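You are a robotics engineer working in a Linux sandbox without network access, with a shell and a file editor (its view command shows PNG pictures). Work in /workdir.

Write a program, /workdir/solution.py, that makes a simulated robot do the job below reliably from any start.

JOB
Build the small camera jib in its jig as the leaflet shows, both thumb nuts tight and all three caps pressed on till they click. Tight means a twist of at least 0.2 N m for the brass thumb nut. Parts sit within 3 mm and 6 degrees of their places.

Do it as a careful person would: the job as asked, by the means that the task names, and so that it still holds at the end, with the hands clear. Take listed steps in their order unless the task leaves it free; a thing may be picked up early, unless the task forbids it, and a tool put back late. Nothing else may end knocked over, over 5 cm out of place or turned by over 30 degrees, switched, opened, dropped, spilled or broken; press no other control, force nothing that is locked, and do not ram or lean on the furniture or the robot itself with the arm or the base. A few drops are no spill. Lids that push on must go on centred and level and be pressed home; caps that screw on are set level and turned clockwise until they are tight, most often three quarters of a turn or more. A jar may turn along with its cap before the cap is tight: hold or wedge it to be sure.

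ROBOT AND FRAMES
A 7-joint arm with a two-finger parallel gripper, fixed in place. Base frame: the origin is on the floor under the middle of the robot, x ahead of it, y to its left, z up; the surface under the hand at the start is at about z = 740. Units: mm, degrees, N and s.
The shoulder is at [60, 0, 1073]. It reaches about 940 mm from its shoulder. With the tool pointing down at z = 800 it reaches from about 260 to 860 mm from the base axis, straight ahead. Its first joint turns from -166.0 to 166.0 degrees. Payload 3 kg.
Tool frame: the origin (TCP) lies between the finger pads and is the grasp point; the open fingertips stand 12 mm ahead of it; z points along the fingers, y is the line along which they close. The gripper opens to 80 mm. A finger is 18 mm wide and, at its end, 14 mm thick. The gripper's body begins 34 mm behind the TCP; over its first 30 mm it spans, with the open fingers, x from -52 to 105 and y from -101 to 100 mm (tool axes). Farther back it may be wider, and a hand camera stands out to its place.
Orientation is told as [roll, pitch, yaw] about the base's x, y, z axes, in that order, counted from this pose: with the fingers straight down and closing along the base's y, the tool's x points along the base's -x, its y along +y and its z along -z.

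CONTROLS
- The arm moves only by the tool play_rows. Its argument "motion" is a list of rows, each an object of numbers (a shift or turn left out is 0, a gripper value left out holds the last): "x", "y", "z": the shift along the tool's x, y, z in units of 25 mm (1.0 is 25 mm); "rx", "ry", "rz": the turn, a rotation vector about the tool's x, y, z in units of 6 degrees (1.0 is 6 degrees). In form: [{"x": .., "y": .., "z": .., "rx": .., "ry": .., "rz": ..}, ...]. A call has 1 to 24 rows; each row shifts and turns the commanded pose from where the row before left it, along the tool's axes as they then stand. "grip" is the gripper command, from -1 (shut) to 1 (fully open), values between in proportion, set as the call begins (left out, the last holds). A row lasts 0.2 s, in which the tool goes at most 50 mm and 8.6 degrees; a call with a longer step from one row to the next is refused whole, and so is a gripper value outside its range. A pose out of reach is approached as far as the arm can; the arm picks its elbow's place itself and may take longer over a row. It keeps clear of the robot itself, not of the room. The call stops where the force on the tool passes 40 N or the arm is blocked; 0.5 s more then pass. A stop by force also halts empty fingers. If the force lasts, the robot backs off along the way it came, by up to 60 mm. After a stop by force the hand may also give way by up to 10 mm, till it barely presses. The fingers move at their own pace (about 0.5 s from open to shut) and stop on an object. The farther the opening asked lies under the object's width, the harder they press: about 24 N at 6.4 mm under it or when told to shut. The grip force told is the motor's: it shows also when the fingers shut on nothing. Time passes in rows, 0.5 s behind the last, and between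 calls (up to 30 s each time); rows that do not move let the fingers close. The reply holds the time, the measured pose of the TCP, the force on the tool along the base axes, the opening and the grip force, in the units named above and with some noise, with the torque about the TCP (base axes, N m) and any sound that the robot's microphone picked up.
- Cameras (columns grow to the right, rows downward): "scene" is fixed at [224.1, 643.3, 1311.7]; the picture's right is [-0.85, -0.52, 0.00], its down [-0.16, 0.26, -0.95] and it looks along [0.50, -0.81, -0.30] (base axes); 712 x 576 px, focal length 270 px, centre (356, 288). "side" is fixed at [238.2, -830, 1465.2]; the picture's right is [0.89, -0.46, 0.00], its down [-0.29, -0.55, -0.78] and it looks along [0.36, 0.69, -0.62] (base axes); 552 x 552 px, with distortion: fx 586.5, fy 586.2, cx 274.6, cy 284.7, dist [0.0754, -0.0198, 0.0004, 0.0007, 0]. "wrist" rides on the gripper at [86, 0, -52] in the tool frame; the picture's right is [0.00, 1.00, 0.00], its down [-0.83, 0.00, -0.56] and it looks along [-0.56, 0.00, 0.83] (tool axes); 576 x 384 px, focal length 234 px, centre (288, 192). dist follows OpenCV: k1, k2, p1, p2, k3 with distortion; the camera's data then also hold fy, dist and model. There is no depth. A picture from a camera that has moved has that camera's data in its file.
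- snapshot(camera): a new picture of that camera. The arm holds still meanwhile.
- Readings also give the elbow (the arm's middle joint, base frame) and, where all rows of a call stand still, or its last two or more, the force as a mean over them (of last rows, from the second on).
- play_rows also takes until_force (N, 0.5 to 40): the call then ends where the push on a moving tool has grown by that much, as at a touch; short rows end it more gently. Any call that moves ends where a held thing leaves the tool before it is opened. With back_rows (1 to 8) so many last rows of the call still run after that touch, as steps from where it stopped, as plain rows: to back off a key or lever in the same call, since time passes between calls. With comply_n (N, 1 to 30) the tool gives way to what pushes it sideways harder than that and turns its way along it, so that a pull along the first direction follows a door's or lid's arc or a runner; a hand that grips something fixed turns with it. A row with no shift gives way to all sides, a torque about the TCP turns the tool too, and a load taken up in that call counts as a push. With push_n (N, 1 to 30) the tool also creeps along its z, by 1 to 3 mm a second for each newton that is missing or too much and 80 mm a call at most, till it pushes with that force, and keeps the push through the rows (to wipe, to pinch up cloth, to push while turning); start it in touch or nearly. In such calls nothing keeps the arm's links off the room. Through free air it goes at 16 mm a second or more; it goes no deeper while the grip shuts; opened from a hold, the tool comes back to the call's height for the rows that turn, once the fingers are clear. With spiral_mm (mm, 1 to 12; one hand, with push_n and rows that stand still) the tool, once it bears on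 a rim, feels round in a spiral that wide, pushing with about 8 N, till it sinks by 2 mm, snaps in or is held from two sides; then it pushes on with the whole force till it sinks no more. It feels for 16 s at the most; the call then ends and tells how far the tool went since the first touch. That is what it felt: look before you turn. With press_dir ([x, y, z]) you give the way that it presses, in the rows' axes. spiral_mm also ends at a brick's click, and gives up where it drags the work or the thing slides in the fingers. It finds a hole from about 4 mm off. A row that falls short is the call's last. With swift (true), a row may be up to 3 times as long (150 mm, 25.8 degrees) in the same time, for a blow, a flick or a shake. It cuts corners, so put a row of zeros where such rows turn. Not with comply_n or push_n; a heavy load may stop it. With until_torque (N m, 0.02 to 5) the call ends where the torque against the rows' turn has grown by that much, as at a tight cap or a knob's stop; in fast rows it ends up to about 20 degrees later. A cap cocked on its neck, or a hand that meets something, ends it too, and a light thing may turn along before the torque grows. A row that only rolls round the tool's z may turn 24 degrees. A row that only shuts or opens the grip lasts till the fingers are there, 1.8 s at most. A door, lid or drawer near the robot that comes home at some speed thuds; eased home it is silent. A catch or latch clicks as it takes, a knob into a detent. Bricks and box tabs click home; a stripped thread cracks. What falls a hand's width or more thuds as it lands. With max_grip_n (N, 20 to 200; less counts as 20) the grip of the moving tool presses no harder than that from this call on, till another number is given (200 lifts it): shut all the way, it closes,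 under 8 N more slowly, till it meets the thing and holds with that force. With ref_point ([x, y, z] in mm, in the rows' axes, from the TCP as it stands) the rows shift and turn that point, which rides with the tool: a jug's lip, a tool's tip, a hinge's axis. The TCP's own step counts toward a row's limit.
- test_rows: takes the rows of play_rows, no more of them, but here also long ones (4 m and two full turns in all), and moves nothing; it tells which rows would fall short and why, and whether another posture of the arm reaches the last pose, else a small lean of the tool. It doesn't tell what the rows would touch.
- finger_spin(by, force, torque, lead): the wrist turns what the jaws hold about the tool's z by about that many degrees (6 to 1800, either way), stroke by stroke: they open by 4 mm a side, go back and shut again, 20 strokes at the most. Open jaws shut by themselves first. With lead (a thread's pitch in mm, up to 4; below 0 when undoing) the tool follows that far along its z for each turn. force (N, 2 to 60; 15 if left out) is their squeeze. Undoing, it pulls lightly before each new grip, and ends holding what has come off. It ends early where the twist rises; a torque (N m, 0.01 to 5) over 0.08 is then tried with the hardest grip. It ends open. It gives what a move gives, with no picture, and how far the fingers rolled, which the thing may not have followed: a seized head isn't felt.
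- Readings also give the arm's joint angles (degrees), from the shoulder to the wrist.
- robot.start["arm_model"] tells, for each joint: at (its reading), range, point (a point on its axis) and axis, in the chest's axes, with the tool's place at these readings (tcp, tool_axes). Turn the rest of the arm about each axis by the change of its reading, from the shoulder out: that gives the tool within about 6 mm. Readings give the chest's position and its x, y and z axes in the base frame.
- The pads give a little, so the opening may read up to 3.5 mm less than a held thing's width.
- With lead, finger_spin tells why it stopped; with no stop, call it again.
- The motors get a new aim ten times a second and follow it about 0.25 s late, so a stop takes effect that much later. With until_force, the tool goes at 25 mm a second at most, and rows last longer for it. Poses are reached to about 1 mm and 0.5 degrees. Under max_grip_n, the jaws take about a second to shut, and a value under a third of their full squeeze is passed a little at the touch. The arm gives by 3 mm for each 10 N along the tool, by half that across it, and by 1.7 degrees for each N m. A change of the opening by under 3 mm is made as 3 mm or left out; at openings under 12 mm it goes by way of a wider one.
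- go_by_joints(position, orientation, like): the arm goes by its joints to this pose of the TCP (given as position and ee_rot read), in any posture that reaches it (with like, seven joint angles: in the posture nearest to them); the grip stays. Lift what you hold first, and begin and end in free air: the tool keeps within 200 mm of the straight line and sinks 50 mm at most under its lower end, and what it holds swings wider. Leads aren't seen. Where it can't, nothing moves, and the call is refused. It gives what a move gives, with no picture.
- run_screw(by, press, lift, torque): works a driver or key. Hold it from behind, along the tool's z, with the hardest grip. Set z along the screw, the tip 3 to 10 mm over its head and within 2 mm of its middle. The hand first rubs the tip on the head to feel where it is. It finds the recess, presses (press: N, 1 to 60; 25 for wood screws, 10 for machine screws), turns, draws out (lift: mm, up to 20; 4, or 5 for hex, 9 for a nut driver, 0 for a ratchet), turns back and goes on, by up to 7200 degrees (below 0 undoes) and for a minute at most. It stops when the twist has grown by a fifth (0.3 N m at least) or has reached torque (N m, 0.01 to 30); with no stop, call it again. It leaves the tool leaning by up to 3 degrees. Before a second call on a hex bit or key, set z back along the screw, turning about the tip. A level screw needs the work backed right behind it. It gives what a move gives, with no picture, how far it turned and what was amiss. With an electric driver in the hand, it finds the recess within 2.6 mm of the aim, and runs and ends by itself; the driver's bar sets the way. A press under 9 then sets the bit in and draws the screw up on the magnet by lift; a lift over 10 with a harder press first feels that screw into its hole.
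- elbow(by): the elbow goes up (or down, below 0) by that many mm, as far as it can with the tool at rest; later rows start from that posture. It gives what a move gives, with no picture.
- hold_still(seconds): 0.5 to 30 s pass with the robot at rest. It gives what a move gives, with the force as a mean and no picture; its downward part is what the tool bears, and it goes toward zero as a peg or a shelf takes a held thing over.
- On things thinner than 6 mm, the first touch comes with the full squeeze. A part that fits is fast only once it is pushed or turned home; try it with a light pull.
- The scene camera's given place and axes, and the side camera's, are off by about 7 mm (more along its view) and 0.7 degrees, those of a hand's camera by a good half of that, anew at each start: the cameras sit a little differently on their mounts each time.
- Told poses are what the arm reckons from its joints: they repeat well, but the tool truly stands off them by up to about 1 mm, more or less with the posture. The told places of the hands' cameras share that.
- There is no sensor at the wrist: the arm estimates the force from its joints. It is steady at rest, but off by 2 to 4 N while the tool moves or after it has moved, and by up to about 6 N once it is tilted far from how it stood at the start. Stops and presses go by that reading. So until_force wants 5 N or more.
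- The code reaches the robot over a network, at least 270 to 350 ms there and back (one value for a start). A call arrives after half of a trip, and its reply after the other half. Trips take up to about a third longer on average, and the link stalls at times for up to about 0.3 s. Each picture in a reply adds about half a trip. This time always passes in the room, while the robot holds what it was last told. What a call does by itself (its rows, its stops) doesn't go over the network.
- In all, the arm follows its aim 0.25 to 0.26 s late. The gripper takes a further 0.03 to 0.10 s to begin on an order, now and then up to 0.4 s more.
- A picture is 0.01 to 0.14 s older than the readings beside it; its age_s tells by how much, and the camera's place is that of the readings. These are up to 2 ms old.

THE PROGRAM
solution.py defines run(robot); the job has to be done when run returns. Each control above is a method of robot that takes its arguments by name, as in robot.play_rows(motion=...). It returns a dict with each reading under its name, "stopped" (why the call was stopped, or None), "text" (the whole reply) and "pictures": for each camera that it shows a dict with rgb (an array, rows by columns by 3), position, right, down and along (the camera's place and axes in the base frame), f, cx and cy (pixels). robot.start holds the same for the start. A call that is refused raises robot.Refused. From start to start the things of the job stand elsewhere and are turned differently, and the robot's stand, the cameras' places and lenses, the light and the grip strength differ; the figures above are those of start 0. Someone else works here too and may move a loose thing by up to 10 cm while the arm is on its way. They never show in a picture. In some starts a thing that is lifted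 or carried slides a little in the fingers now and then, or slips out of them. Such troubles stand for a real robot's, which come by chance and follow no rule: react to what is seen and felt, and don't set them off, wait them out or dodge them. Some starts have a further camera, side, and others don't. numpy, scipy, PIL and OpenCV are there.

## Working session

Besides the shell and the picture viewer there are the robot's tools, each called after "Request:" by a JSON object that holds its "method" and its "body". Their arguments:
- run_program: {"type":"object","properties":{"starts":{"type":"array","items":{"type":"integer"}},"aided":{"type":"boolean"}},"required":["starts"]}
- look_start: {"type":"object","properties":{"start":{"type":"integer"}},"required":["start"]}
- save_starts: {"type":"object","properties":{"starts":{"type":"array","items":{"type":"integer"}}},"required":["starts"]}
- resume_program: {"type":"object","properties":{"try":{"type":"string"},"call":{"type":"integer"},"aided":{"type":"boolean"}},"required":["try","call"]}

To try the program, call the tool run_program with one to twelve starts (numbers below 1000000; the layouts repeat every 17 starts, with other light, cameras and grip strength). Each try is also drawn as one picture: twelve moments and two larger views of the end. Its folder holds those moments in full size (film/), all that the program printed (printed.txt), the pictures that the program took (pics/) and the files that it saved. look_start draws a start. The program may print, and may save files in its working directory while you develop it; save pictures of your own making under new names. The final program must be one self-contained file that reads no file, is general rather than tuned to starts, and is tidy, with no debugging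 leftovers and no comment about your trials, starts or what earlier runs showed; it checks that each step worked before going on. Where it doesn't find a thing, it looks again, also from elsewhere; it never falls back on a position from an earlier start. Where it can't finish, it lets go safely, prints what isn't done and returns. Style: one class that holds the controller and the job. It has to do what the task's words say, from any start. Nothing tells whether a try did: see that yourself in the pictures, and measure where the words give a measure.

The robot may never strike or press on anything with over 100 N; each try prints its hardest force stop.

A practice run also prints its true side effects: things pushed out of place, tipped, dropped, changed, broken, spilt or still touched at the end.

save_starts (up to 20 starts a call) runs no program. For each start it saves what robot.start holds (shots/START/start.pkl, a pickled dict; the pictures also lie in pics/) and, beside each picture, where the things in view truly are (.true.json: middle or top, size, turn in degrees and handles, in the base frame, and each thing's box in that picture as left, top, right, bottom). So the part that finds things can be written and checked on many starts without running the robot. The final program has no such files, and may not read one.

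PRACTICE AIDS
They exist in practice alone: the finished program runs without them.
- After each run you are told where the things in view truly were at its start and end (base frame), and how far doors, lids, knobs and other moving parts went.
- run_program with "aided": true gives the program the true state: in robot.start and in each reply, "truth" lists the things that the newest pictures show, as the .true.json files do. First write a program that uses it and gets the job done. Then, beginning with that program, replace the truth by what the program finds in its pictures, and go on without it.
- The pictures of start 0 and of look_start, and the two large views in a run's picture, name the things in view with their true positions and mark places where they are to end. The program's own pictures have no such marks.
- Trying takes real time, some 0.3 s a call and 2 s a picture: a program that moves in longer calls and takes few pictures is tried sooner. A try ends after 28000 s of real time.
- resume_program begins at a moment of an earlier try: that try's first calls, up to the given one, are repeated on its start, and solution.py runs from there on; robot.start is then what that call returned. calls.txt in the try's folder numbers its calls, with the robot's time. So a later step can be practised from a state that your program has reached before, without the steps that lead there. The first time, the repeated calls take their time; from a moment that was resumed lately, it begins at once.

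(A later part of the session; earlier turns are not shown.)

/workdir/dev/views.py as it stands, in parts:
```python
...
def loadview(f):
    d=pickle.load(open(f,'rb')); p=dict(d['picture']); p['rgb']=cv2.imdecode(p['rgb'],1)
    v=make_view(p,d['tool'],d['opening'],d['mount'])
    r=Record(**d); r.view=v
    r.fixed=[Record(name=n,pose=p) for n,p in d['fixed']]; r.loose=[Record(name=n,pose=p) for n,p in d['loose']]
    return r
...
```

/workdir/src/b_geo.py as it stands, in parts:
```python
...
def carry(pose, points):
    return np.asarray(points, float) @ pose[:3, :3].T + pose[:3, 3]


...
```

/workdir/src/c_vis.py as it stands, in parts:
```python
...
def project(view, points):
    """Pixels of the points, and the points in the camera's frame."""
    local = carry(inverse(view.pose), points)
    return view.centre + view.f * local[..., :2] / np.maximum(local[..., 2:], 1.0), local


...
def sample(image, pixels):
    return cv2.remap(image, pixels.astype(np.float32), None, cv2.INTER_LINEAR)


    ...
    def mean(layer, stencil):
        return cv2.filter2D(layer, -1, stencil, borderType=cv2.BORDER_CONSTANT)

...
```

Request:
{"method": "run_program", "body": {"starts": [20,24,25,26,27,28,29,30,31,32,33]}}

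```text
start 20: the program ran to its end; ended at 1444 s after 693 calls; force stops 16, the hardest at 48 N; side effects: none; picture: runs/022_start20/film.png
truly, at the start (base frame, mm): mast bracket middle [831.0, 157.0, 761.0], turned -122.0 degrees; camera bracket middle [750.0, -449.0, 763.0], turned -88.0 degrees; spacer middle [590.0, -294.0, 744.0], turned -99.0 degrees; spacer middle [446.0, -336.0, 744.0], turned -64.0 degrees; spacer middle [522.0, -372.0, 744.0], turned -124.0 degrees; spacer middle [597.0, -443.0, 744.0], turned -107.0 degrees; jib boom middle [535.0, -100.0, 765.0], turned -91.0 degrees; leveling bar middle [627.0, -53.0, 746.0], turned -103.0 degrees; large counterweight middle [473.0, 18.0, 747.0], turned -86.0 degrees; small counterweight middle [686.0, 126.0, 746.0], turned -95.0 degrees; brass thumb nut middle [630.0, 125.0, 748.0], turned -101.0 degrees; pin cap middle [629.0, -516.0, 747.0], turned -92.0 degrees; brass thumb nut middle [822.0, 242.0, 748.0], turned -110.0 degrees; pin cap middle [717.0, -528.0, 747.0], turned -76.0 degrees; post cap middle [537.0, 166.0, 748.0], turned -117.0 degrees
truly, at the end (base frame, mm): mast bracket middle [748.0, -75.0, 773.0], turned -90.0 degrees; camera bracket middle [756.0, -331.0, 775.0], turned -90.0 degrees; spacer middle [793.0, -74.0, 770.0], turned -69.0 degrees; spacer middle [794.0, -315.0, 770.0], turned -19.0 degrees; spacer middle [738.0, -74.0, 770.0], turned -79.0 degrees; spacer middle [738.0, -315.0, 770.0], turned -61.0 degrees; jib boom middle [738.0, -130.0, 799.0], turned -90.0 degrees; leveling bar middle [793.0, -195.0, 780.0], turned 90.0 degrees; large counterweight middle [739.0, 56.0, 793.0], turned -26.0 degrees; small counterweight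 middle [739.0, 56.0, 806.0], turned 175.0 degrees; brass thumb nut middle [793.0, -75.0, 794.0], turned -151.0 degrees; pin cap middle [738.0, -315.0, 794.0], turned -77.0 degrees; brass thumb nut middle [738.0, -75.0, 794.0], turned -167.0 degrees; pin cap middle [793.0, -315.0, 794.0], turned -73.0 degrees; post cap middle [739.0, 55.0, 821.0], turned -132.0 degrees; leaflet middle [1015.0, -171.0, 873.0], turned -89.0 degrees
The jib is built.

start 24: the program ran to its end; ended at 1367 s after 680 calls; force stops 16, the hardest at 44 N; side effects: none; picture: runs/022_start24/film.png
truly, at the start (base frame, mm): mast bracket middle [758.0, 117.0, 761.0], turned -96.0 degrees; camera bracket middle [807.0, -448.0, 763.0], turned -58.0 degrees; spacer middle [714.0, -459.0, 744.0], turned -56.0 degrees; spacer middle [507.0, -345.0, 744.0], turned -57.0 degrees; spacer middle [625.0, -386.0, 744.0], turned -67.0 degrees; spacer middle [576.0, -455.0, 744.0], turned -119.0 degrees; jib boom middle [561.0, -120.0, 765.0], turned -92.0 degrees; leveling bar middle [653.0, -113.0, 746.0], turned -87.0 degrees; large counterweight middle [604.0, 156.0, 747.0], turned -85.0 degrees; small counterweight middle [652.0, 305.0, 746.0], turned -116.0 degrees; brass thumb nut middle [847.0, 204.0, 748.0], turned -100.0 degrees; pin cap middle [613.0, -529.0, 747.0], turned -113.0 degrees; brass thumb nut middle [796.0, 263.0, 748.0], turned -117.0 degrees; pin cap middle [666.0, -539.0, 747.0], turned -67.0 degrees; post cap middle [622.0, 236.0, 748.0], turned -107.0 degrees
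truly, at the end (base frame, mm): mast bracket middle [748.0, -75.0, 773.0], turned -90.0 degrees; camera bracket middle [756.0, -331.0, 775.0], turned -90.0 degrees; spacer middle [737.0, -75.0, 770.0], turned -27.0 degrees; spacer middle [793.0, -315.0, 770.0], turned -12.0 degrees; spacer middle [793.0, -75.0, 770.0], turned -35.0 degrees; spacer middle [738.0, -315.0, 770.0], turned -75.0 degrees; jib boom middle [738.0, -130.0, 799.0], turned -90.0 degrees; leveling bar middle [793.0, -196.0, 780.0], turned -90.0 degrees; large counterweight middle [738.0, 55.0, 793.0], turned -40.0 degrees; small counterweight middle [738.0, 55.0, 806.0], turned -146.0 degrees; brass thumb nut middle [793.0, -75.0, 794.0], turned -136.0 degrees; pin cap middle [738.0, -315.0, 794.0], turned -99.0 degrees; brass thumb nut middle [738.0, -75.0, 794.0], turned -158.0 degrees; pin cap middle [793.0, -315.0, 794.0], turned -52.0 degrees; post cap middle [738.0, 55.0, 821.0], turned -138.0 degrees; leaflet middle [982.0, -78.0, 873.0], turned -76.0 degrees
The jib is built.

start 25: the program ran to its end; ended at 1451 s after 717 calls; force stops 15, the hardest at 46 N; side effects: none; picture: runs/022_start25/film.png
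truly, at the start (base frame, mm): mast bracket middle [792.0, 136.0, 761.0], turned -62.0 degrees; camera bracket middle [755.0, -434.0, 763.0], turned -72.0 degrees; spacer middle [615.0, -328.0, 744.0], turned -118.0 degrees; spacer middle [540.0, -445.0, 744.0], turned -109.0 degrees; spacer middle [604.0, -383.0, 744.0], turned -55.0 degrees; spacer middle [606.0, -445.0, 744.0], turned -75.0 degrees; jib boom middle [530.0, -162.0, 765.0], turned -92.0 degrees; leveling bar middle [655.0, -103.0, 746.0], turned -94.0 degrees; large counterweight middle [646.0, 142.0, 747.0], turned -88.0 degrees; small counterweight middle [471.0, 109.0, 746.0], turned -62.0 degrees; brass thumb nut middle [728.0, 279.0, 748.0], turned -111.0 degrees; pin cap middle [541.0, -494.0, 747.0], turned -121.0 degrees; brass thumb nut middle [835.0, 240.0, 748.0], turned -94.0 degrees; pin cap middle [681.0, -535.0, 747.0], turned -95.0 degrees; post cap middle [626.0, 204.0, 748.0], turned -90.0 degrees
truly, at the end (base frame, mm): mast bracket middle [748.0, -75.0, 773.0], turned -90.0 degrees; camera bracket middle [755.0, -332.0, 775.0], turned -90.0 degrees; spacer middle [792.0, -75.0, 770.0], turned -89.0 degrees; spacer middle [738.0, -315.0, 770.0], turned -63.0 degrees; spacer middle [737.0, -75.0, 770.0], turned -25.0 degrees; spacer middle [793.0, -316.0, 770.0], turned -30.0 degrees; jib boom middle [738.0, -131.0, 799.0], turned -90.0 degrees; leveling bar middle [792.0, -195.0, 780.0], turned 90.0 degrees; large counterweight middle [738.0, 55.0, 793.0], turned -14.0 degrees; small counterweight middle [739.0, 54.0, 806.0], turned -78.0 degrees; brass thumb nut middle [738.0, -75.0, 794.0], turned -168.0 degrees; pin cap middle [738.0, -315.0, 794.0], turned -106.0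 degrees; brass thumb nut middle [793.0, -75.0, 794.0], turned -132.0 degrees; pin cap middle [793.0, -315.0, 794.0], turned -126.0 degrees; post cap middle [738.0, 54.0, 821.0], turned -104.0 degrees; leaflet middle [983.0, -165.0, 873.0], turned -98.0 degrees
Trying the boom again: the boom has slid in the fingers.
The jib is built.

start 26: the program ran to its end; ended at 1392 s after 709 calls; force stops 15, the hardest at 44 N; side effects: none; picture: runs/022_start26/film.png
truly, at the start (base frame, mm): mast bracket middle [867.0, 155.0, 761.0], turned -59.0 degrees; camera bracket middle [742.0, -431.0, 763.0], turned -112.0 degrees; spacer middle [596.0, -384.0, 744.0], turned -73.0 degrees; spacer middle [555.0, -458.0, 744.0], turned -119.0 degrees; spacer middle [632.0, -337.0, 744.0], turned -89.0 degrees; spacer middle [651.0, -485.0, 744.0], turned -115.0 degrees; jib boom middle [543.0, -136.0, 765.0], turned -79.0 degrees; leveling bar middle [650.0, -173.0, 746.0], turned -96.0 degrees; large counterweight middle [569.0, 135.0, 747.0], turned -86.0 degrees; small counterweight middle [469.0, 134.0, 746.0], turned -69.0 degrees; brass thumb nut middle [844.0, 258.0, 748.0], turned -60.0 degrees; pin cap middle [598.0, -502.0, 747.0], turned -108.0 degrees; brass thumb nut middle [758.0, 123.0, 748.0], turned -55.0 degrees; pin cap middle [717.0, -558.0, 747.0], turned -106.0 degrees; post cap middle [637.0, 170.0, 748.0], turned -122.0 degrees
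truly, at the end (base frame, mm): mast bracket middle [748.0, -76.0, 773.0], turned -90.0 degrees; camera bracket middle [756.0, -332.0, 775.0], turned -90.0 degrees; spacer middle [737.0, -76.0, 770.0], turned -44.0 degrees; spacer middle [738.0, -315.0, 770.0], turned -74.0 degrees; spacer middle [793.0, -75.0, 770.0], turned -134.0 degrees; spacer middle [793.0, -316.0, 770.0], turned -70.0 degrees; jib boom middle [738.0, -130.0, 799.0], turned -90.0 degrees; leveling bar middle [792.0, -196.0, 780.0], turned 90.0 degrees; large counterweight middle [738.0, 55.0, 793.0], turned -41.0 degrees; small counterweight middle [738.0, 54.0, 806.0], turned -100.0 degrees; brass thumb nut middle [738.0, -76.0, 794.0], turned -105.0 degrees; pin cap middle [793.0, -316.0, 794.0], turned -92.0 degrees; brass thumb nut middle [793.0, -76.0, 794.0], turned -131.0 degrees; pin cap middle [738.0, -316.0, 794.0], turned -103.0 degrees; post cap middle [738.0, 55.0, 821.0], turned -137.0 degrees; leaflet middle [957.0, -171.0, 873.0], turned -84.0 degrees
The jib is built.

start 27: the program ran to its end; ended at 1404 s after 697 calls; force stops 14, the hardest at 41 N; side effects: none; picture: runs/022_start27/film.png
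truly, at the start (base frame, mm): mast bracket middle [728.0, 143.0, 761.0], turned -111.0 degrees; camera bracket middle [801.0, -407.0, 763.0], turned -108.0 degrees; spacer middle [554.0, -396.0, 744.0], turned -79.0 degrees; spacer middle [682.0, -399.0, 744.0], turned -122.0 degrees; spacer middle [661.0, -282.0, 744.0], turned -90.0 degrees; spacer middle [712.0, -447.0, 744.0], turned -94.0 degrees; jib boom middle [563.0, -135.0, 765.0], turned -88.0 degrees; leveling bar middle [611.0, -86.0, 746.0], turned -88.0 degrees; large counterweight middle [554.0, 127.0, 747.0], turned -71.0 degrees; small counterweight middle [571.0, 240.0, 746.0], turned -86.0 degrees; brass thumb nut middle [712.0, 238.0, 748.0], turned -94.0 degrees; pin cap middle [637.0, -539.0, 747.0], turned -66.0 degrees; brass thumb nut middle [805.0, 274.0, 748.0], turned -93.0 degrees; pin cap middle [707.0, -550.0, 747.0], turned -90.0 degrees; post cap middle [764.0, 212.0, 748.0], turned -92.0 degrees
truly, at the end (base frame, mm): mast bracket middle [748.0, -75.0, 773.0], turned -90.0 degrees; camera bracket middle [756.0, -331.0, 775.0], turned -90.0 degrees; spacer middle [739.0, -76.0, 770.0], turned -48.0 degrees; spacer middle [793.0, -75.0, 770.0], turned -62.0 degrees; spacer middle [738.0, -315.0, 770.0], turned -63.0 degrees; jib boom middle [738.0, -130.0, 799.0], turned -90.0 degrees; leveling bar middle [793.0, -195.0, 780.0], turned -90.0 degrees; large counterweight middle [739.0, 54.0, 793.0], turned -26.0 degrees; small counterweight middle [739.0, 55.0, 806.0], turned -116.0 degrees; brass thumb nut middle [793.0, -75.0, 794.0], turned -133.0 degrees; pin cap middle [793.0, -315.0, 794.0], turned -51.0 degrees; brass thumb nut middle [738.0, -75.0, 794.0], turned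 -135.0 degrees; pin cap middle [738.0, -315.0, 794.0], turned -86.0 degrees; post cap middle [738.0, 55.0, 821.0], turned -107.0 degrees; leaflet middle [984.0, -71.0, 873.0], turned -101.0 degrees
The jib is built.

start 28: the program ran to its end; ended at 1702 s after 825 calls; force stops 12, the hardest at 43 N; side effects: none; picture: runs/022_start28/film.png
truly, at the start (base frame, mm): mast bracket middle [765.0, 143.0, 761.0], turned -75.0 degrees; camera bracket middle [801.0, -440.0, 763.0], turned -73.0 degrees; spacer middle [710.0, -442.0, 744.0], turned -76.0 degrees; spacer middle [620.0, -339.0, 744.0], turned -87.0 degrees; spacer middle [546.0, -368.0, 744.0], turned -95.0 degrees; spacer middle [625.0, -460.0, 744.0], turned -85.0 degrees; jib boom middle [568.0, -74.0, 765.0], turned -90.0 degrees; leveling bar middle [655.0, -150.0, 746.0], turned -90.0 degrees; large counterweight middle [637.0, 54.0, 747.0], turned -63.0 degrees; small counterweight middle [476.0, 139.0, 746.0], turned -113.0 degrees; brass thumb nut middle [662.0, 143.0, 748.0], turned -89.0 degrees; pin cap middle [529.0, -509.0, 747.0], turned -110.0 degrees; brass thumb nut middle [800.0, 215.0, 748.0], turned -117.0 degrees; pin cap middle [610.0, -538.0, 747.0], turned -94.0 degrees; post cap middle [601.0, 205.0, 748.0], turned -112.0 degrees
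truly, at the end (base frame, mm): mast bracket middle [748.0, -75.0, 773.0], turned -90.0 degrees; camera bracket middle [756.0, -331.0, 775.0], turned -90.0 degrees; spacer middle [738.0, -75.0, 770.0], turned -44.0 degrees; spacer middle [793.0, -75.0, 770.0], turned -57.0 degrees; spacer middle [793.0, -315.0, 770.0], turned -66.0 degrees; spacer middle [738.0, -314.0, 770.0], turned 38.0 degrees; jib boom middle [738.0, -130.0, 799.0], turned -90.0 degrees; leveling bar middle [793.0, -194.0, 780.0], turned -90.0 degrees; large counterweight middle [738.0, 56.0, 793.0], turned -2.0 degrees; small counterweight middle [738.0, 56.0, 806.0], turned -128.0 degrees; brass thumb nut middle [793.0, -75.0, 794.0], turned -131.0 degrees; pin cap middle [738.0, -315.0, 794.0], turned -95.0 degrees; brass thumb nut middle [738.0, -75.0, 794.0], turned -158.0 degrees; pin cap middle [793.0, -315.0, 794.0], turned -79.0 degrees; post cap middle [738.0, 55.0, 821.0], turned -126.0 degrees; leaflet middle [995.0, -182.0, 873.0], turned -96.0 degrees
Trying the spacer again: the spacer slipped out of the fingers.
Trying the spacer again: the spacer has slid in the fingers.
Trying the thumb nut again: the thumb nut has slid in the fingers.
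The jib is built.

start 29: the program ran to its end; ended at 1501 s after 787 calls; force stops 15, the hardest at 42 N; side effects: none; picture: runs/022_start29/film.png
truly, at the start (base frame, mm): mast bracket middle [785.0, 128.0, 761.0], turned -68.0 degrees; camera bracket middle [767.0, -397.0, 763.0], turned -100.0 degrees; spacer middle [553.0, -304.0, 744.0], turned -90.0 degrees; spacer middle [458.0, -346.0, 744.0], turned -97.0 degrees; spacer middle [573.0, -367.0, 744.0], turned -119.0 degrees; spacer middle [585.0, -443.0, 744.0], turned -73.0 degrees; jib boom middle [550.0, -64.0, 765.0], turned -90.0 degrees; leveling bar middle [617.0, -190.0, 746.0], turned -92.0 degrees; large counterweight middle [633.0, 130.0, 747.0], turned -67.0 degrees; small counterweight middle [526.0, 210.0, 746.0], turned -105.0 degrees; brass thumb nut middle [858.0, 225.0, 748.0], turned -121.0 degrees; pin cap middle [512.0, -421.0, 747.0], turned -78.0 degrees; brass thumb nut middle [762.0, 215.0, 748.0], turned -129.0 degrees; pin cap middle [774.0, -470.0, 747.0], turned -85.0 degrees; post cap middle [679.0, 237.0, 748.0], turned -59.0 degrees
truly, at the end (base frame, mm): mast bracket middle [748.0, -75.0, 773.0], turned -90.0 degrees; camera bracket middle [756.0, -331.0, 775.0], turned -90.0 degrees; spacer middle [737.0, -75.0, 770.0], turned -60.0 degrees; spacer middle [793.0, -315.0, 770.0], turned -53.0 degrees; spacer middle [793.0, -75.0, 770.0], turned -89.0 degrees; spacer middle [738.0, -314.0, 770.0], turned -28.0 degrees; jib boom middle [738.0, -130.0, 799.0], turned -90.0 degrees; leveling bar middle [793.0, -195.0, 780.0], turned 90.0 degrees; large counterweight middle [738.0, 56.0, 793.0], turned -22.0 degrees; small counterweight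 middle [738.0, 55.0, 806.0], turned -128.0 degrees; brass thumb nut middle [738.0, -75.0, 794.0], turned -161.0 degrees; pin cap middle [738.0, -315.0, 794.0], turned -63.0 degrees; brass thumb nut middle [793.0, -75.0, 794.0], turned -173.0 degrees; pin cap middle [793.0, -315.0, 794.0], turned -88.0 degrees; post cap middle [738.0, 55.0, 821.0], turned -74.0 degrees; leaflet middle [972.0, -251.0, 873.0], turned -90.0 degrees
Trying the levelling bar again: the levelling bar slipped out of the fingers.
Trying the thumb nut again: the thumb nut slipped out of the fingers.
Trying the small counterweight again: the small counterweight slipped out of the fingers.
The jib is built.

start 30: the program ran to its end; ended at 1445 s after 744 calls; force stops 16, the hardest at 42 N; side effects: none; picture: runs/022_start30/film.png
truly, at the start (base frame, mm): mast bracket middle [768.0, 133.0, 761.0], turned -89.0 degrees; camera bracket middle [848.0, -434.0, 763.0], turned -71.0 degrees; spacer middle [552.0, -405.0, 744.0], turned -104.0 degrees; spacer middle [544.0, -459.0, 744.0], turned -89.0 degrees; spacer middle [628.0, -347.0, 744.0], turned -93.0 degrees; spacer middle [616.0, -398.0, 744.0], turned -94.0 degrees; jib boom middle [539.0, -132.0, 765.0], turned -103.0 degrees; leveling bar middle [637.0, -104.0, 746.0], turned -87.0 degrees; large counterweight middle [599.0, 132.0, 747.0], turned -70.0 degrees; small counterweight middle [475.0, 185.0, 746.0], turned -61.0 degrees; brass thumb nut middle [749.0, 280.0, 748.0], turned -58.0 degrees; pin cap middle [638.0, -537.0, 747.0], turned -62.0 degrees; brass thumb nut middle [873.0, 255.0, 748.0], turned -65.0 degrees; pin cap middle [708.0, -469.0, 747.0], turned -79.0 degrees; post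 cap middle [684.0, 207.0, 748.0], turned -56.0 degrees
truly, at the end (base frame, mm): mast bracket middle [748.0, -75.0, 773.0], turned -90.0 degrees; camera bracket middle [756.0, -331.0, 775.0], turned -90.0 degrees; spacer middle [793.0, -315.0, 770.0], turned -58.0 degrees; spacer middle [739.0, -315.0, 770.0], turned -43.0 degrees; spacer middle [792.0, -75.0, 770.0], turned -78.0 degrees; spacer middle [738.0, -74.0, 770.0], turned -66.0 degrees; jib boom middle [738.0, -130.0, 799.0], turned -90.0 degrees; leveling bar middle [793.0, -194.0, 780.0], turned -90.0 degrees; large counterweight middle [738.0, 56.0, 793.0], turned -25.0 degrees; small counterweight middle [738.0, 55.0, 806.0], turned -91.0 degrees; brass thumb nut middle [793.0, -75.0, 794.0], turned -105.0 degrees; pin cap middle [738.0, -315.0, 794.0], turned -47.0 degrees; brass thumb nut middle [738.0, -75.0, 794.0], turned -100.0 degrees; pin cap middle [793.0, -315.0, 794.0], turned -79.0 degrees; post cap middle [738.0, 55.0, 821.0], turned -72.0 degrees; leaflet middle [991.0, -21.0, 873.0], turned -95.0 degrees
Trying the levelling bar again: the levelling bar slipped out of the fingers.
Trying the thumb nut again: the thumb nut has slid in the fingers.
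Trying the thumb nut again: the thumb nut slipped out of the fingers.
The jib is built.

start 31: the program ran to its end; ended at 1508 s after 757 calls; force stops 15, the hardest at 42 N; side effects: none; picture: runs/022_start31/film.png
truly, at the start (base frame, mm): mast bracket middle [867.0, 91.0, 761.0], turned -119.0 degrees; camera bracket middle [750.0, -408.0, 763.0], turned -80.0 degrees; spacer middle [581.0, -354.0, 744.0], turned -82.0 degrees; spacer middle [647.0, -323.0, 744.0], turned -61.0 degrees; spacer middle [645.0, -369.0, 744.0], turned -74.0 degrees; spacer middle [667.0, -482.0, 744.0], turned -120.0 degrees; jib boom middle [522.0, -128.0, 765.0], turned -76.0 degrees; leveling bar middle [633.0, -54.0, 746.0], turned -91.0 degrees; large counterweight middle [595.0, 137.0, 747.0], turned -89.0 degrees; small counterweight middle [501.0, 148.0, 746.0], turned -69.0 degrees; brass thumb nut middle [851.0, 226.0, 748.0], turned -105.0 degrees; pin cap middle [740.0, -562.0, 747.0], turned -117.0 degrees; brass thumb nut middle [718.0, 157.0, 748.0], turned -116.0 degrees; pin cap middle [615.0, -539.0, 747.0], turned -110.0 degrees; post cap middle [717.0, 213.0, 748.0], turned -92.0 degrees
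truly, at the end (base frame, mm): mast bracket middle [748.0, -75.0, 773.0], turned -90.0 degrees; camera bracket middle [756.0, -331.0, 775.0], turned -90.0 degrees; spacer middle [793.0, -315.0, 770.0], turned -52.0 degrees; spacer middle [793.0, -74.0, 770.0], turned -61.0 degrees; spacer middle [738.0, -75.0, 770.0], turned -75.0 degrees; spacer middle [738.0, -315.0, 770.0], turned -76.0 degrees; jib boom middle [738.0, -130.0, 799.0], turned -90.0 degrees; leveling bar middle [793.0, -194.0, 780.0], turned -90.0 degrees; large counterweight middle [737.0, 55.0, 793.0], turned -43.0 degrees; small counterweight middle [737.0, 55.0, 806.0], turned -84.0 degrees; brass thumb nut middle [738.0, -75.0, 794.0], turned -146.0 degrees; pin cap middle [738.0, -315.0, 794.0], turned -113.0 degrees; brass thumb nut middle [793.0, -75.0, 794.0], turned 170.0 degrees; pin cap middle [793.0, -315.0, 794.0], turned -95.0 degrees; post cap middle [737.0, 55.0, 821.0], turned -107.0 degrees; leaflet middle [994.0, -224.0, 873.0], turned -101.0 degrees
Trying the boom again: the boom slipped out of the fingers.
Trying the boom again: the boom does not go on.
The jib is built.

start 32: the program ran to its end; ended at 1519 s after 754 calls; force stops 12, the hardest at 44 N; side effects: none; picture: runs/022_start32/film.png
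truly, at the start (base frame, mm): mast bracket middle [706.0, 111.0, 761.0], turned -88.0 degrees; camera bracket middle [802.0, -404.0, 763.0], turned -67.0 degrees; spacer middle [643.0, -342.0, 744.0], turned -122.0 degrees; spacer middle [684.0, -497.0, 744.0], turned -87.0 degrees; spacer middle [596.0, -363.0, 744.0], turned -57.0 degrees; spacer middle [604.0, -457.0, 744.0], turned -89.0 degrees; jib boom middle [553.0, -96.0, 765.0], turned -91.0 degrees; leveling bar middle [615.0, -111.0, 746.0], turned -94.0 degrees; large counterweight middle [467.0, 62.0, 747.0], turned -72.0 degrees; small counterweight middle [568.0, 181.0, 746.0], turned -119.0 degrees; brass thumb nut middle [841.0, 239.0, 748.0], turned -105.0 degrees; pin cap middle [622.0, -551.0, 747.0], turned -89.0 degrees; brass thumb nut middle [813.0, 150.0, 748.0], turned -104.0 degrees; pin cap middle [687.0, -426.0, 747.0], turned -112.0 degrees; post cap middle [739.0, 212.0, 748.0], turned -61.0 degrees
truly, at the end (base frame, mm): mast bracket middle [748.0, -75.0, 773.0], turned -90.0 degrees; camera bracket middle [756.0, -331.0, 775.0], turned -90.0 degrees; spacer middle [794.0, -75.0, 770.0], turned -99.0 degrees; spacer middle [738.0, -315.0, 770.0], turned -42.0 degrees; spacer middle [738.0, -75.0, 770.0], turned -40.0 degrees; spacer middle [793.0, -314.0, 770.0], turned -45.0 degrees; jib boom middle [738.0, -129.0, 799.0], turned -90.0 degrees; leveling bar middle [793.0, -195.0, 780.0], turned 90.0 degrees; large counterweight middle [738.0, 56.0, 793.0], turned -28.0 degrees; small counterweight middle [739.0, 56.0, 806.0], turned -135.0 degrees; brass thumb nut middle [738.0, -75.0, 794.0], turned -155.0 degrees; pin cap middle [738.0, -315.0, 794.0], turned -73.0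 degrees; brass thumb nut middle [793.0, -75.0, 794.0], turned -129.0 degrees; pin cap middle [793.0, -315.0, 794.0], turned -78.0 degrees; post cap middle [738.0, 56.0, 821.0], turned -77.0 degrees; leaflet middle [969.0, -43.0, 873.0], turned -82.0 degrees
Trying the pin cap again: the pin cap has slid in the fingers.
Trying the large counterweight again: it is not seen at its place.
The jib is built.

start 33: the program ran to its end; ended at 1476 s after 756 calls; force stops 14, the hardest at 41 N; side effects: none; picture: runs/022_start33/film.png
truly, at the start (base frame, mm): mast bracket middle [683.0, 126.0, 761.0], turned -57.0 degrees; camera bracket middle [763.0, -399.0, 763.0], turned -80.0 degrees; spacer middle [525.0, -390.0, 744.0], turned -72.0 degrees; spacer middle [509.0, -442.0, 744.0], turned -75.0 degrees; spacer middle [595.0, -395.0, 744.0], turned -88.0 degrees; spacer middle [742.0, -510.0, 744.0], turned -114.0 degrees; jib boom middle [535.0, -150.0, 765.0], turned -103.0 degrees; leveling bar middle [653.0, -136.0, 746.0], turned -93.0 degrees; large counterweight middle [555.0, 133.0, 747.0], turned -60.0 degrees; small counterweight middle [582.0, 263.0, 746.0], turned -94.0 degrees; brass thumb nut middle [865.0, 149.0, 748.0], turned -111.0 degrees; pin cap middle [696.0, -552.0, 747.0], turned -58.0 degrees; brass thumb nut middle [765.0, 264.0, 748.0], turned -115.0 degrees; pin cap middle [609.0, -496.0, 747.0], turned -78.0 degrees; post cap middle [697.0, 247.0, 748.0], turned -128.0 degrees
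truly, at the end (base frame, mm): mast bracket middle [748.0, -75.0, 773.0], turned -90.0 degrees; camera bracket middle [756.0, -331.0, 775.0], turned -90.0 degrees; spacer middle [738.0, -75.0, 770.0], turned -28.0 degrees; spacer middle [793.0, -315.0, 770.0], turned -31.0 degrees; spacer middle [793.0, -75.0, 770.0], turned -59.0 degrees; spacer middle [738.0, -315.0, 770.0], turned -83.0 degrees; jib boom middle [738.0, -130.0, 799.0], turned -90.0 degrees; leveling bar middle [793.0, -195.0, 780.0], turned 90.0 degrees; large counterweight middle [738.0, 54.0, 793.0], turned -15.0 degrees; small counterweight middle [738.0, 55.0, 806.0], turned -124.0 degrees; brass thumb nut middle [738.0, -75.0, 794.0], turned -138.0 degrees; pin cap middle [738.0, -315.0, 794.0], turned -52.0 degrees; brass thumb nut middle [793.0, -75.0, 794.0], turned -157.0 degrees; pin cap middle [793.0, -315.0, 794.0], turned -63.0 degrees; post cap middle [738.0, 55.0, 821.0], turned -144.0 degrees; leaflet middle [963.0, -150.0, 873.0], turned -95.0 degrees
Trying the levelling bar again: the levelling bar has slid in the fingers.
Trying the thumb nut again: the thumb nut slipped out of the fingers.
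The jib is built.
```

```bash
cd /workdir; cp solution.py dev/good_022.py
python3 dev/nuts.py 20 -151 -167 24 -136 -158 25 -132 -168 26 -131 -105 27 -133 -135 28 -131 -158 29 -173 -161 30 -105 -100 31 170 -146 32 -129 -155 33 -157 -138; python3 dev/stat.py 022; grep -h "  rub" runs/022_start2[0456]/log.txt | awk '{printf "%s ", $3} NR%16==0{print ""}'; grep -E "check spacer" runs/022_start27/log.txt; grep -h "  seen" runs/022_*/log.txt | python3 -c "
import sys,re,numpy as np
for l in sys.stdin:
    a,b=[np.array(x.split(),float) for x in re.findall(r'\[([-\d. ]+ [-\d. ]+)\]',l)]
    if np.linalg.norm(a-b)>7: print(l.strip())
"
```

```text
/022_start20 grip 43.8 ['35', '34']
/022_start24 grip 23.9 ['27', '26']
/022_start25 grip 26.7 ['26', '27']
/022_start26 grip 43.0 ['31', '30']
/022_start27 grip 24.0 ['24', '26']
/022_start28 grip 37.2 ['32', '26']
/022_start29 grip 26.9 ['29', '28?']
/022_start30 grip 39.9 ['32', '31?']
/022_start31 grip 25.4 ['29', '28']
/022_start32 grip 31.5 ['25', '26']
/022_start33 grip 25.5 ['27', '20?']
mast bracket   still n11 sh0.72/0.91 d0.4/0.7 local n11 sh0.68/0.75 d0.8/1.9 check n11 sh0.84/0.88 d0.6/1.8 hold sh0.61 gain-0.03/0.09 shift5.1/9.6 spirals 2
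camera bracket still n14 sh0.74/0.85 d0.4/0.6 local n11 sh0.64/0.76 d0.7/2.0 check n11 sh0.64/0.81 d0.4/1.0 hold sh0.61 gain0.02/0.10 shift1.8/6.9 spirals 6
spacer         still n48 sh0.01/0.81 d0.3/0.8 local n44 sh0.56/0.90 d0.5/1.1 check n44 sh0.60/0.82 d0.6/1.9 hold sh0.39 gain0.11/0.34 shift2.8/11.1 spirals 13
boom           still n14 sh0.72/0.94 d0.5/1.2 local n13 sh0.62/0.73 d0.5/1.4 check n11 sh0.66/0.85 d0.9/1.4 hold sh0.38 gain0.00/0.34 shift7.7/14.1 spirals 3
levelling bar  still n14 sh0.70/0.94 d0.7/1.4 local n11 sh0.00/0.53 d0.4/2.1 check n11 sh0.76/0.93 d0.8/1.3 hold sh0.51 gain0.04/0.38 shift4.3/11.4 spirals 1
thumb nut      still n35 sh0.66/0.81 d0.5/1.0 local n22 sh0.71/0.88 d0.5/1.1 check n22 sh0.84/0.93 d0.4/1.2 hold sh0.35 gain0.09/0.51 shift2.6/4.5 spirals 0
pin cap        still n29 sh0.69/0.82 d0.4/1.7 local n22 sh0.45/0.74 d0.4/1.2 check n22 sh0.68/0.92 d0.6/1.5 hold sh0.42 gain0.20/0.39 shift2.0/6.9 spirals 0
large counterw still n11 sh0.59/0.75 d0.2/1.3 local n11 sh0.77/0.90 d1.0/3.1 check n16 sh0.60/0.73 d1.3/3.0 hold sh0.61 gain0.02/0.32 shift1.9/3.7 spirals 1
small counterw still n13 sh0.10/0.80 d0.4/2.1 local n11 sh0.66/0.80 d1.0/1.4 check n11 sh0.76/0.83 d0.4/1.2 hold sh0.66 gain0.12/0.19 shift2.8/3.8 spirals 0
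post cap       still n11 sh0.74/0.86 d0.3/0.6 local n11 sh0.56/0.74 d0.6/1.9 check n11 sh0.69/0.88 d0.7/1.5 hold sh0.47 gain0.18/0.36 shift2.9/3.2 spirals 0
170 146 169 153 92 88 159 63 18 23 70 52 48 66 62 95 
120 127 150 94 74 83 108 113 30 153 155 63 19 16 53 99 
170 107 103 68 78 136 121 114 144 91 7 39 25 76 156 43 
85 154 166 93 170 154 164 112 57 114 26 108 65 60 23 41 
[87]   check spacer [-0.68 -0.35 -0.   -0.   -0.    0.  ] 0.91
[105]   check spacer [-0.19 -0.29 -0.   -0.   -0.   -0.  ] 0.9
[124]   check spacer [-0.29 -0.91 -0.01 -0.   -0.   -0.  ] 0.8
[142]   check spacer [-0.01 -0.52 -0.   -0.    0.   -0.  ] 0.75
[671]   seen small counterweight [500.1  210.51 740.  ] -0.0 0.71 was [468.15 134.21 740.  ]
[74]   seen spacer [ 615.22 -300.49  740.  ] -0.0 0.67 was [ 644.07 -342.7   740.  ]
[47]   seen camera bracket [ 678.85 -382.07  740.  ] 9.92 0.58 was [ 760.85 -381.96  740.  ]
[183]   seen levelling bar [ 626.33 -135.59  740.  ] 84.55 0.57 was [ 635.07 -135.15  740.  ]
```

```bash
cd /workdir && awk '/STEP boom/,/STEP levelling/' runs/022_start31/log.txt | grep -v "  > " | cut -c1-210 | grep -v " map "; awk '/STEP large/,/STEP small/' runs/022_start32/log.txt | grep -v "  > " | cut -c1-170;  grep -h -B1 "TROUBLE.*slid" runs/022_*/log.txt | grep -v "^--" | cut -c1-150
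```

```text
[137] STEP boom t 246.4
[140]   seen boom [ 521.03 -127.69  740.  ] -75.72 0.82 was [ 520.79 -127.87  740.  ]
[140]   pick boom -15 3 lean 0 yaw -75.72 -90.12 open 41 early 0 cost 12.15
[144]   still [ 0.3   0.14 -0.   -0.    0.    0.03] 0.98
[147] TROUBLE the boom slipped out of the fingers
[165]   seen boom [ 518.55 -127.66  740.  ] -75.33 0.65 was [ 518.45 -127.36  740.  ]
[165]   pick boom -15 3 lean 0 yaw -75.33 -90.12 open 41 early 0 cost 12.12
[168]   still [ 0.18  0.29 -0.   -0.    0.    0.04] 0.99
[172]   hold [ 0.94  0.15  0.03 -0.01 -0.03 -0.24] 0.5 wide [ 1.59 -0.37  2.72  0.04  2.04  0.16] 0.71 shift 10.67
[172]   local [ 0.78 -1.11  0.01  0.    0.   -0.05] 0.69
[175]   down [0.91 0.3  5.1 ]
[176]   spiral n row 8: it sank and bears again, or is held from two sides; the commanded pose is now the measured one
[176]   down [1.71 1.1  4.8 ]
[177]   down [1.71 1.1  4.8 ]
[180]   hold [ 0.85  0.24  0.06 -0.02 -0.1   0.05] 0.5 wide [ 1.27 -0.14  1.91  0.01 -0.32 -0.  ] 0.67 shift 3.24
[180]   local [ 0.46 -0.54  0.    0.    0.   -0.03] 0.73
[183]   down [ 1.12 -0.52  4.7 ]
[184]   spiral n row 8: it sank and bears again, or is held from two sides; the commanded pose is now the measured one
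[184]   down [ 1.52 -0.32  4.5 ]
[185]   down [ 1.52 -0.32  4.5 ]
[186] TROUBLE the boom does not go on
[206]   seen boom [ 518.58 -127.46  740.  ] -75.08 0.81 was [ 518.42 -127.64  740.  ]
[206]   pick boom -15 3 lean 0 yaw -75.08 -90.12 open 41 early 0 cost 12.11
[210]   still [ 0.2   0.16 -0.   -0.    0.    0.  ] 0.97
[214]   local [ 0.66 -0.48  0.01  0.    0.   -0.01] 0.77
[217]   down [ 0.58  0.08 -0.2 ]
[222]   check boom [ 0.35 -0.92 -0.03  0.02 -0.01  0.17] 0.85
[222] STEP levelling bar t 425.6
[668] STEP large counterweight t 1370.6
[671]   seen large counterweight [468.09  61.29 740.  ] -0.0 0.65 was [467.38  61.14 740.  ]
[671]   pick large counterweight 0 2.5 lean 0 yaw 15.0 60.0 open 72 early 0 cost 6.79
[676]   still [-0.1   0.06 -0.   -0.    0.   -0.  ] 0.72
[680]   hold [-0.57 -0.31  0.78  0.11  0.76 -0.  ] 0.84 wide [-1.13 -0.32  1.28  0.09  0.45 -0.  ] 0.86 shift 1.91
[680]   local [-0.77  0.57 -0.   -0.   -0.   -0.02] 0.77
[683]   down [ 0.41  0.87 33.8 ]
[684]   spiral far: 12, the hardest at 44 N stopped in row 8: it sank and bears again, or is held from two sides; the commanded pose is now the measured one
[684]   down [-2.69  1.57 -0.2 ]
[689]   check large counterweight [-1.15  2.36 -0.03 -0.01  0.01 -0.  ] 0.72
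[691]   check large counterweight [-1.24  1.7  -0.03  0.01  0.   -0.  ] 0.6
[691] TROUBLE it is not seen at its place
[706] map small counterweight 570,181 -0 s0.64; post cap 739,212 -0 s0.66
[709]   check large counterweight [-1.2   2.28 -0.03 -0.    0.01 -0.  ] 0.75
[711]   check large counterweight [-0.91  1.43 -0.01  0.01 -0.    0.  ] 0.68
[714]   check large counterweight [-1.34  2.68 -0.02 -0.01  0.01 -0.  ] 0.7
[716]   check large counterweight [-1.11  1.65 -0.01  0.01 -0.   -0.  ] 0.69
[716] STEP small counterweight t 1459.6
[145]   hold [-0.84 -0.23 -0.1   0.01  0.06  0.36] 0.38 wide [-4.71 -0.5   3.37  0.04 -1.23  0.28] 0.72 shift 8.98
[145] TROUBLE the boom has slid in the fingers
[166]   hold [-0.3   0.07  0.06 -0.04  0.15  0.  ] 0.51 wide [-3.79  0.43  2.44 -0.08  0.16  0.  ] 0.81 shift 4.53
[166] TROUBLE the spacer has slid in the fingers
[261]   hold [ 1.22  0.53  0.25 -0.06 -0.03 -0.01] 0.54 wide [-2.37  0.75  2.82 -0.09 -2.26 -0.01] 0.79 shift 4.45
[261] TROUBLE the thumb nut has slid in the fingers
[238]   hold [ 2.01  0.03  0.38  0.05 -0.22  0.  ] 0.35 wide [-2.05  0.37  3.7  -0.01 -0.23  0.  ] 0.86 shift 4.32
[238] TROUBLE the thumb nut has slid in the fingers
[605]   hold [-1.59  0.09 -0.23 -0.03 -0.34  0.  ] 0.59 wide [ 0.5   0.13 -2.97 -0.    5.24  0.  ] 0.85 shift 4.5
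[605] TROUBLE the pin cap has slid in the fingers
[191]   hold [-0.03  0.24  0.24 -0.04 -0.58  0.06] 0.51 wide [ 0.1   0.13  3.3  -0.01  1.15  0.  ] 0.89 shift 5.96
[191] TROUBLE the levelling bar has slid in the fingers
```

View /workdir/runs/022_start27/film.png

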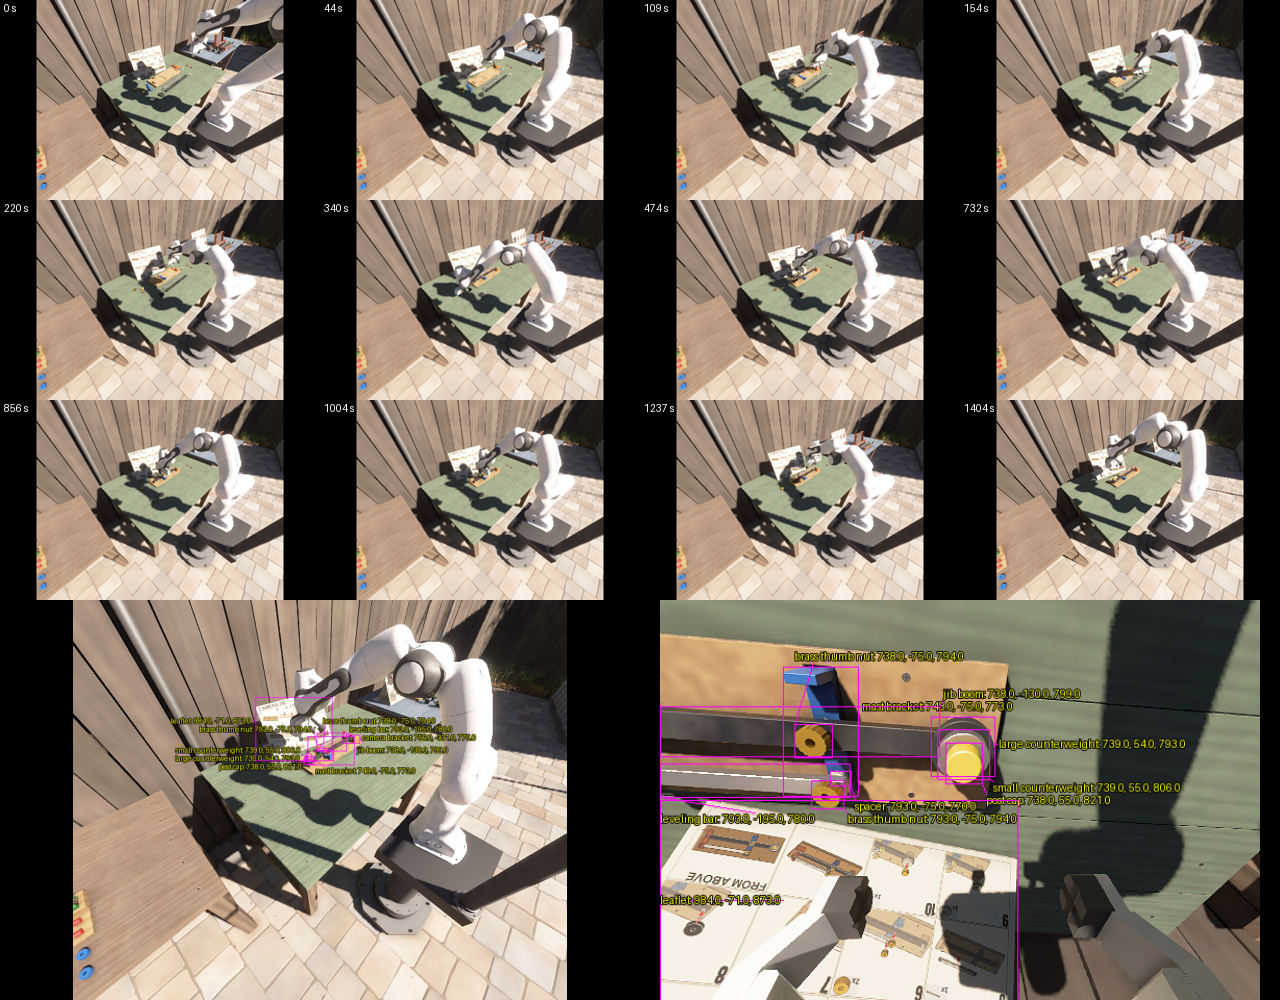

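```bash
cd /workdir && ls pics | head; ls runs/022_start27/film | tr '\n' ' '; cat > /tmp/t5.py <<'EOF'
import sys; sys.path[:0]=['/workdir/dev']
from views import *
acc=[]
for d in ('runs/022_start27','runs/022_start24','runs/022_start32'):
  for f in sorted(glob.glob(d+'/view_*.pkl'))[11:]:
    r=loadview(f); v=r.view
    L=[t for t in r.fixed if t.name=='leaflet'][0]
    u,w=np.meshgrid(np.linspace(215,-215,1075),np.linspace(305,0,762))
    P=carry(L.pose,np.dstack([-15+w*0.5,u,w*0.866]))
    px,loc=project(v,P)
    ok=sample(v.clear.astype('f4'),px)*(loc[...,2]>30)
    acc.append((float((ok/np.linalg.norm(loc,axis=2)).mean()*ok.mean()),f,sample(v.rgb,px)))
acc.sort(key=lambda a:-a[0])
print([a[1] for a in acc[:2]])
cv2.imwrite('/tmp/m1.png',np.vstack([a[2][60:,:,::-1] for a in acc[:2]]))
EOF
python3 /tmp/t5.py
```

```text
00_0s.png 01_44s.png 02_109s.png 03_154s.png 04_220s.png 05_340s.png 06_474s.png 07_732s.png 08_856s.png 09_1004s.png 10_1237s.png 11_1404s.png ['runs/022_start32/view_168.pkl', 'runs/022_start24/view_164.pkl'][ WARN:0@14.210] global loadsave.cpp:1063 imwrite_ Unsupported depth image for selected encoder is fallbacked to CV_8U.
```

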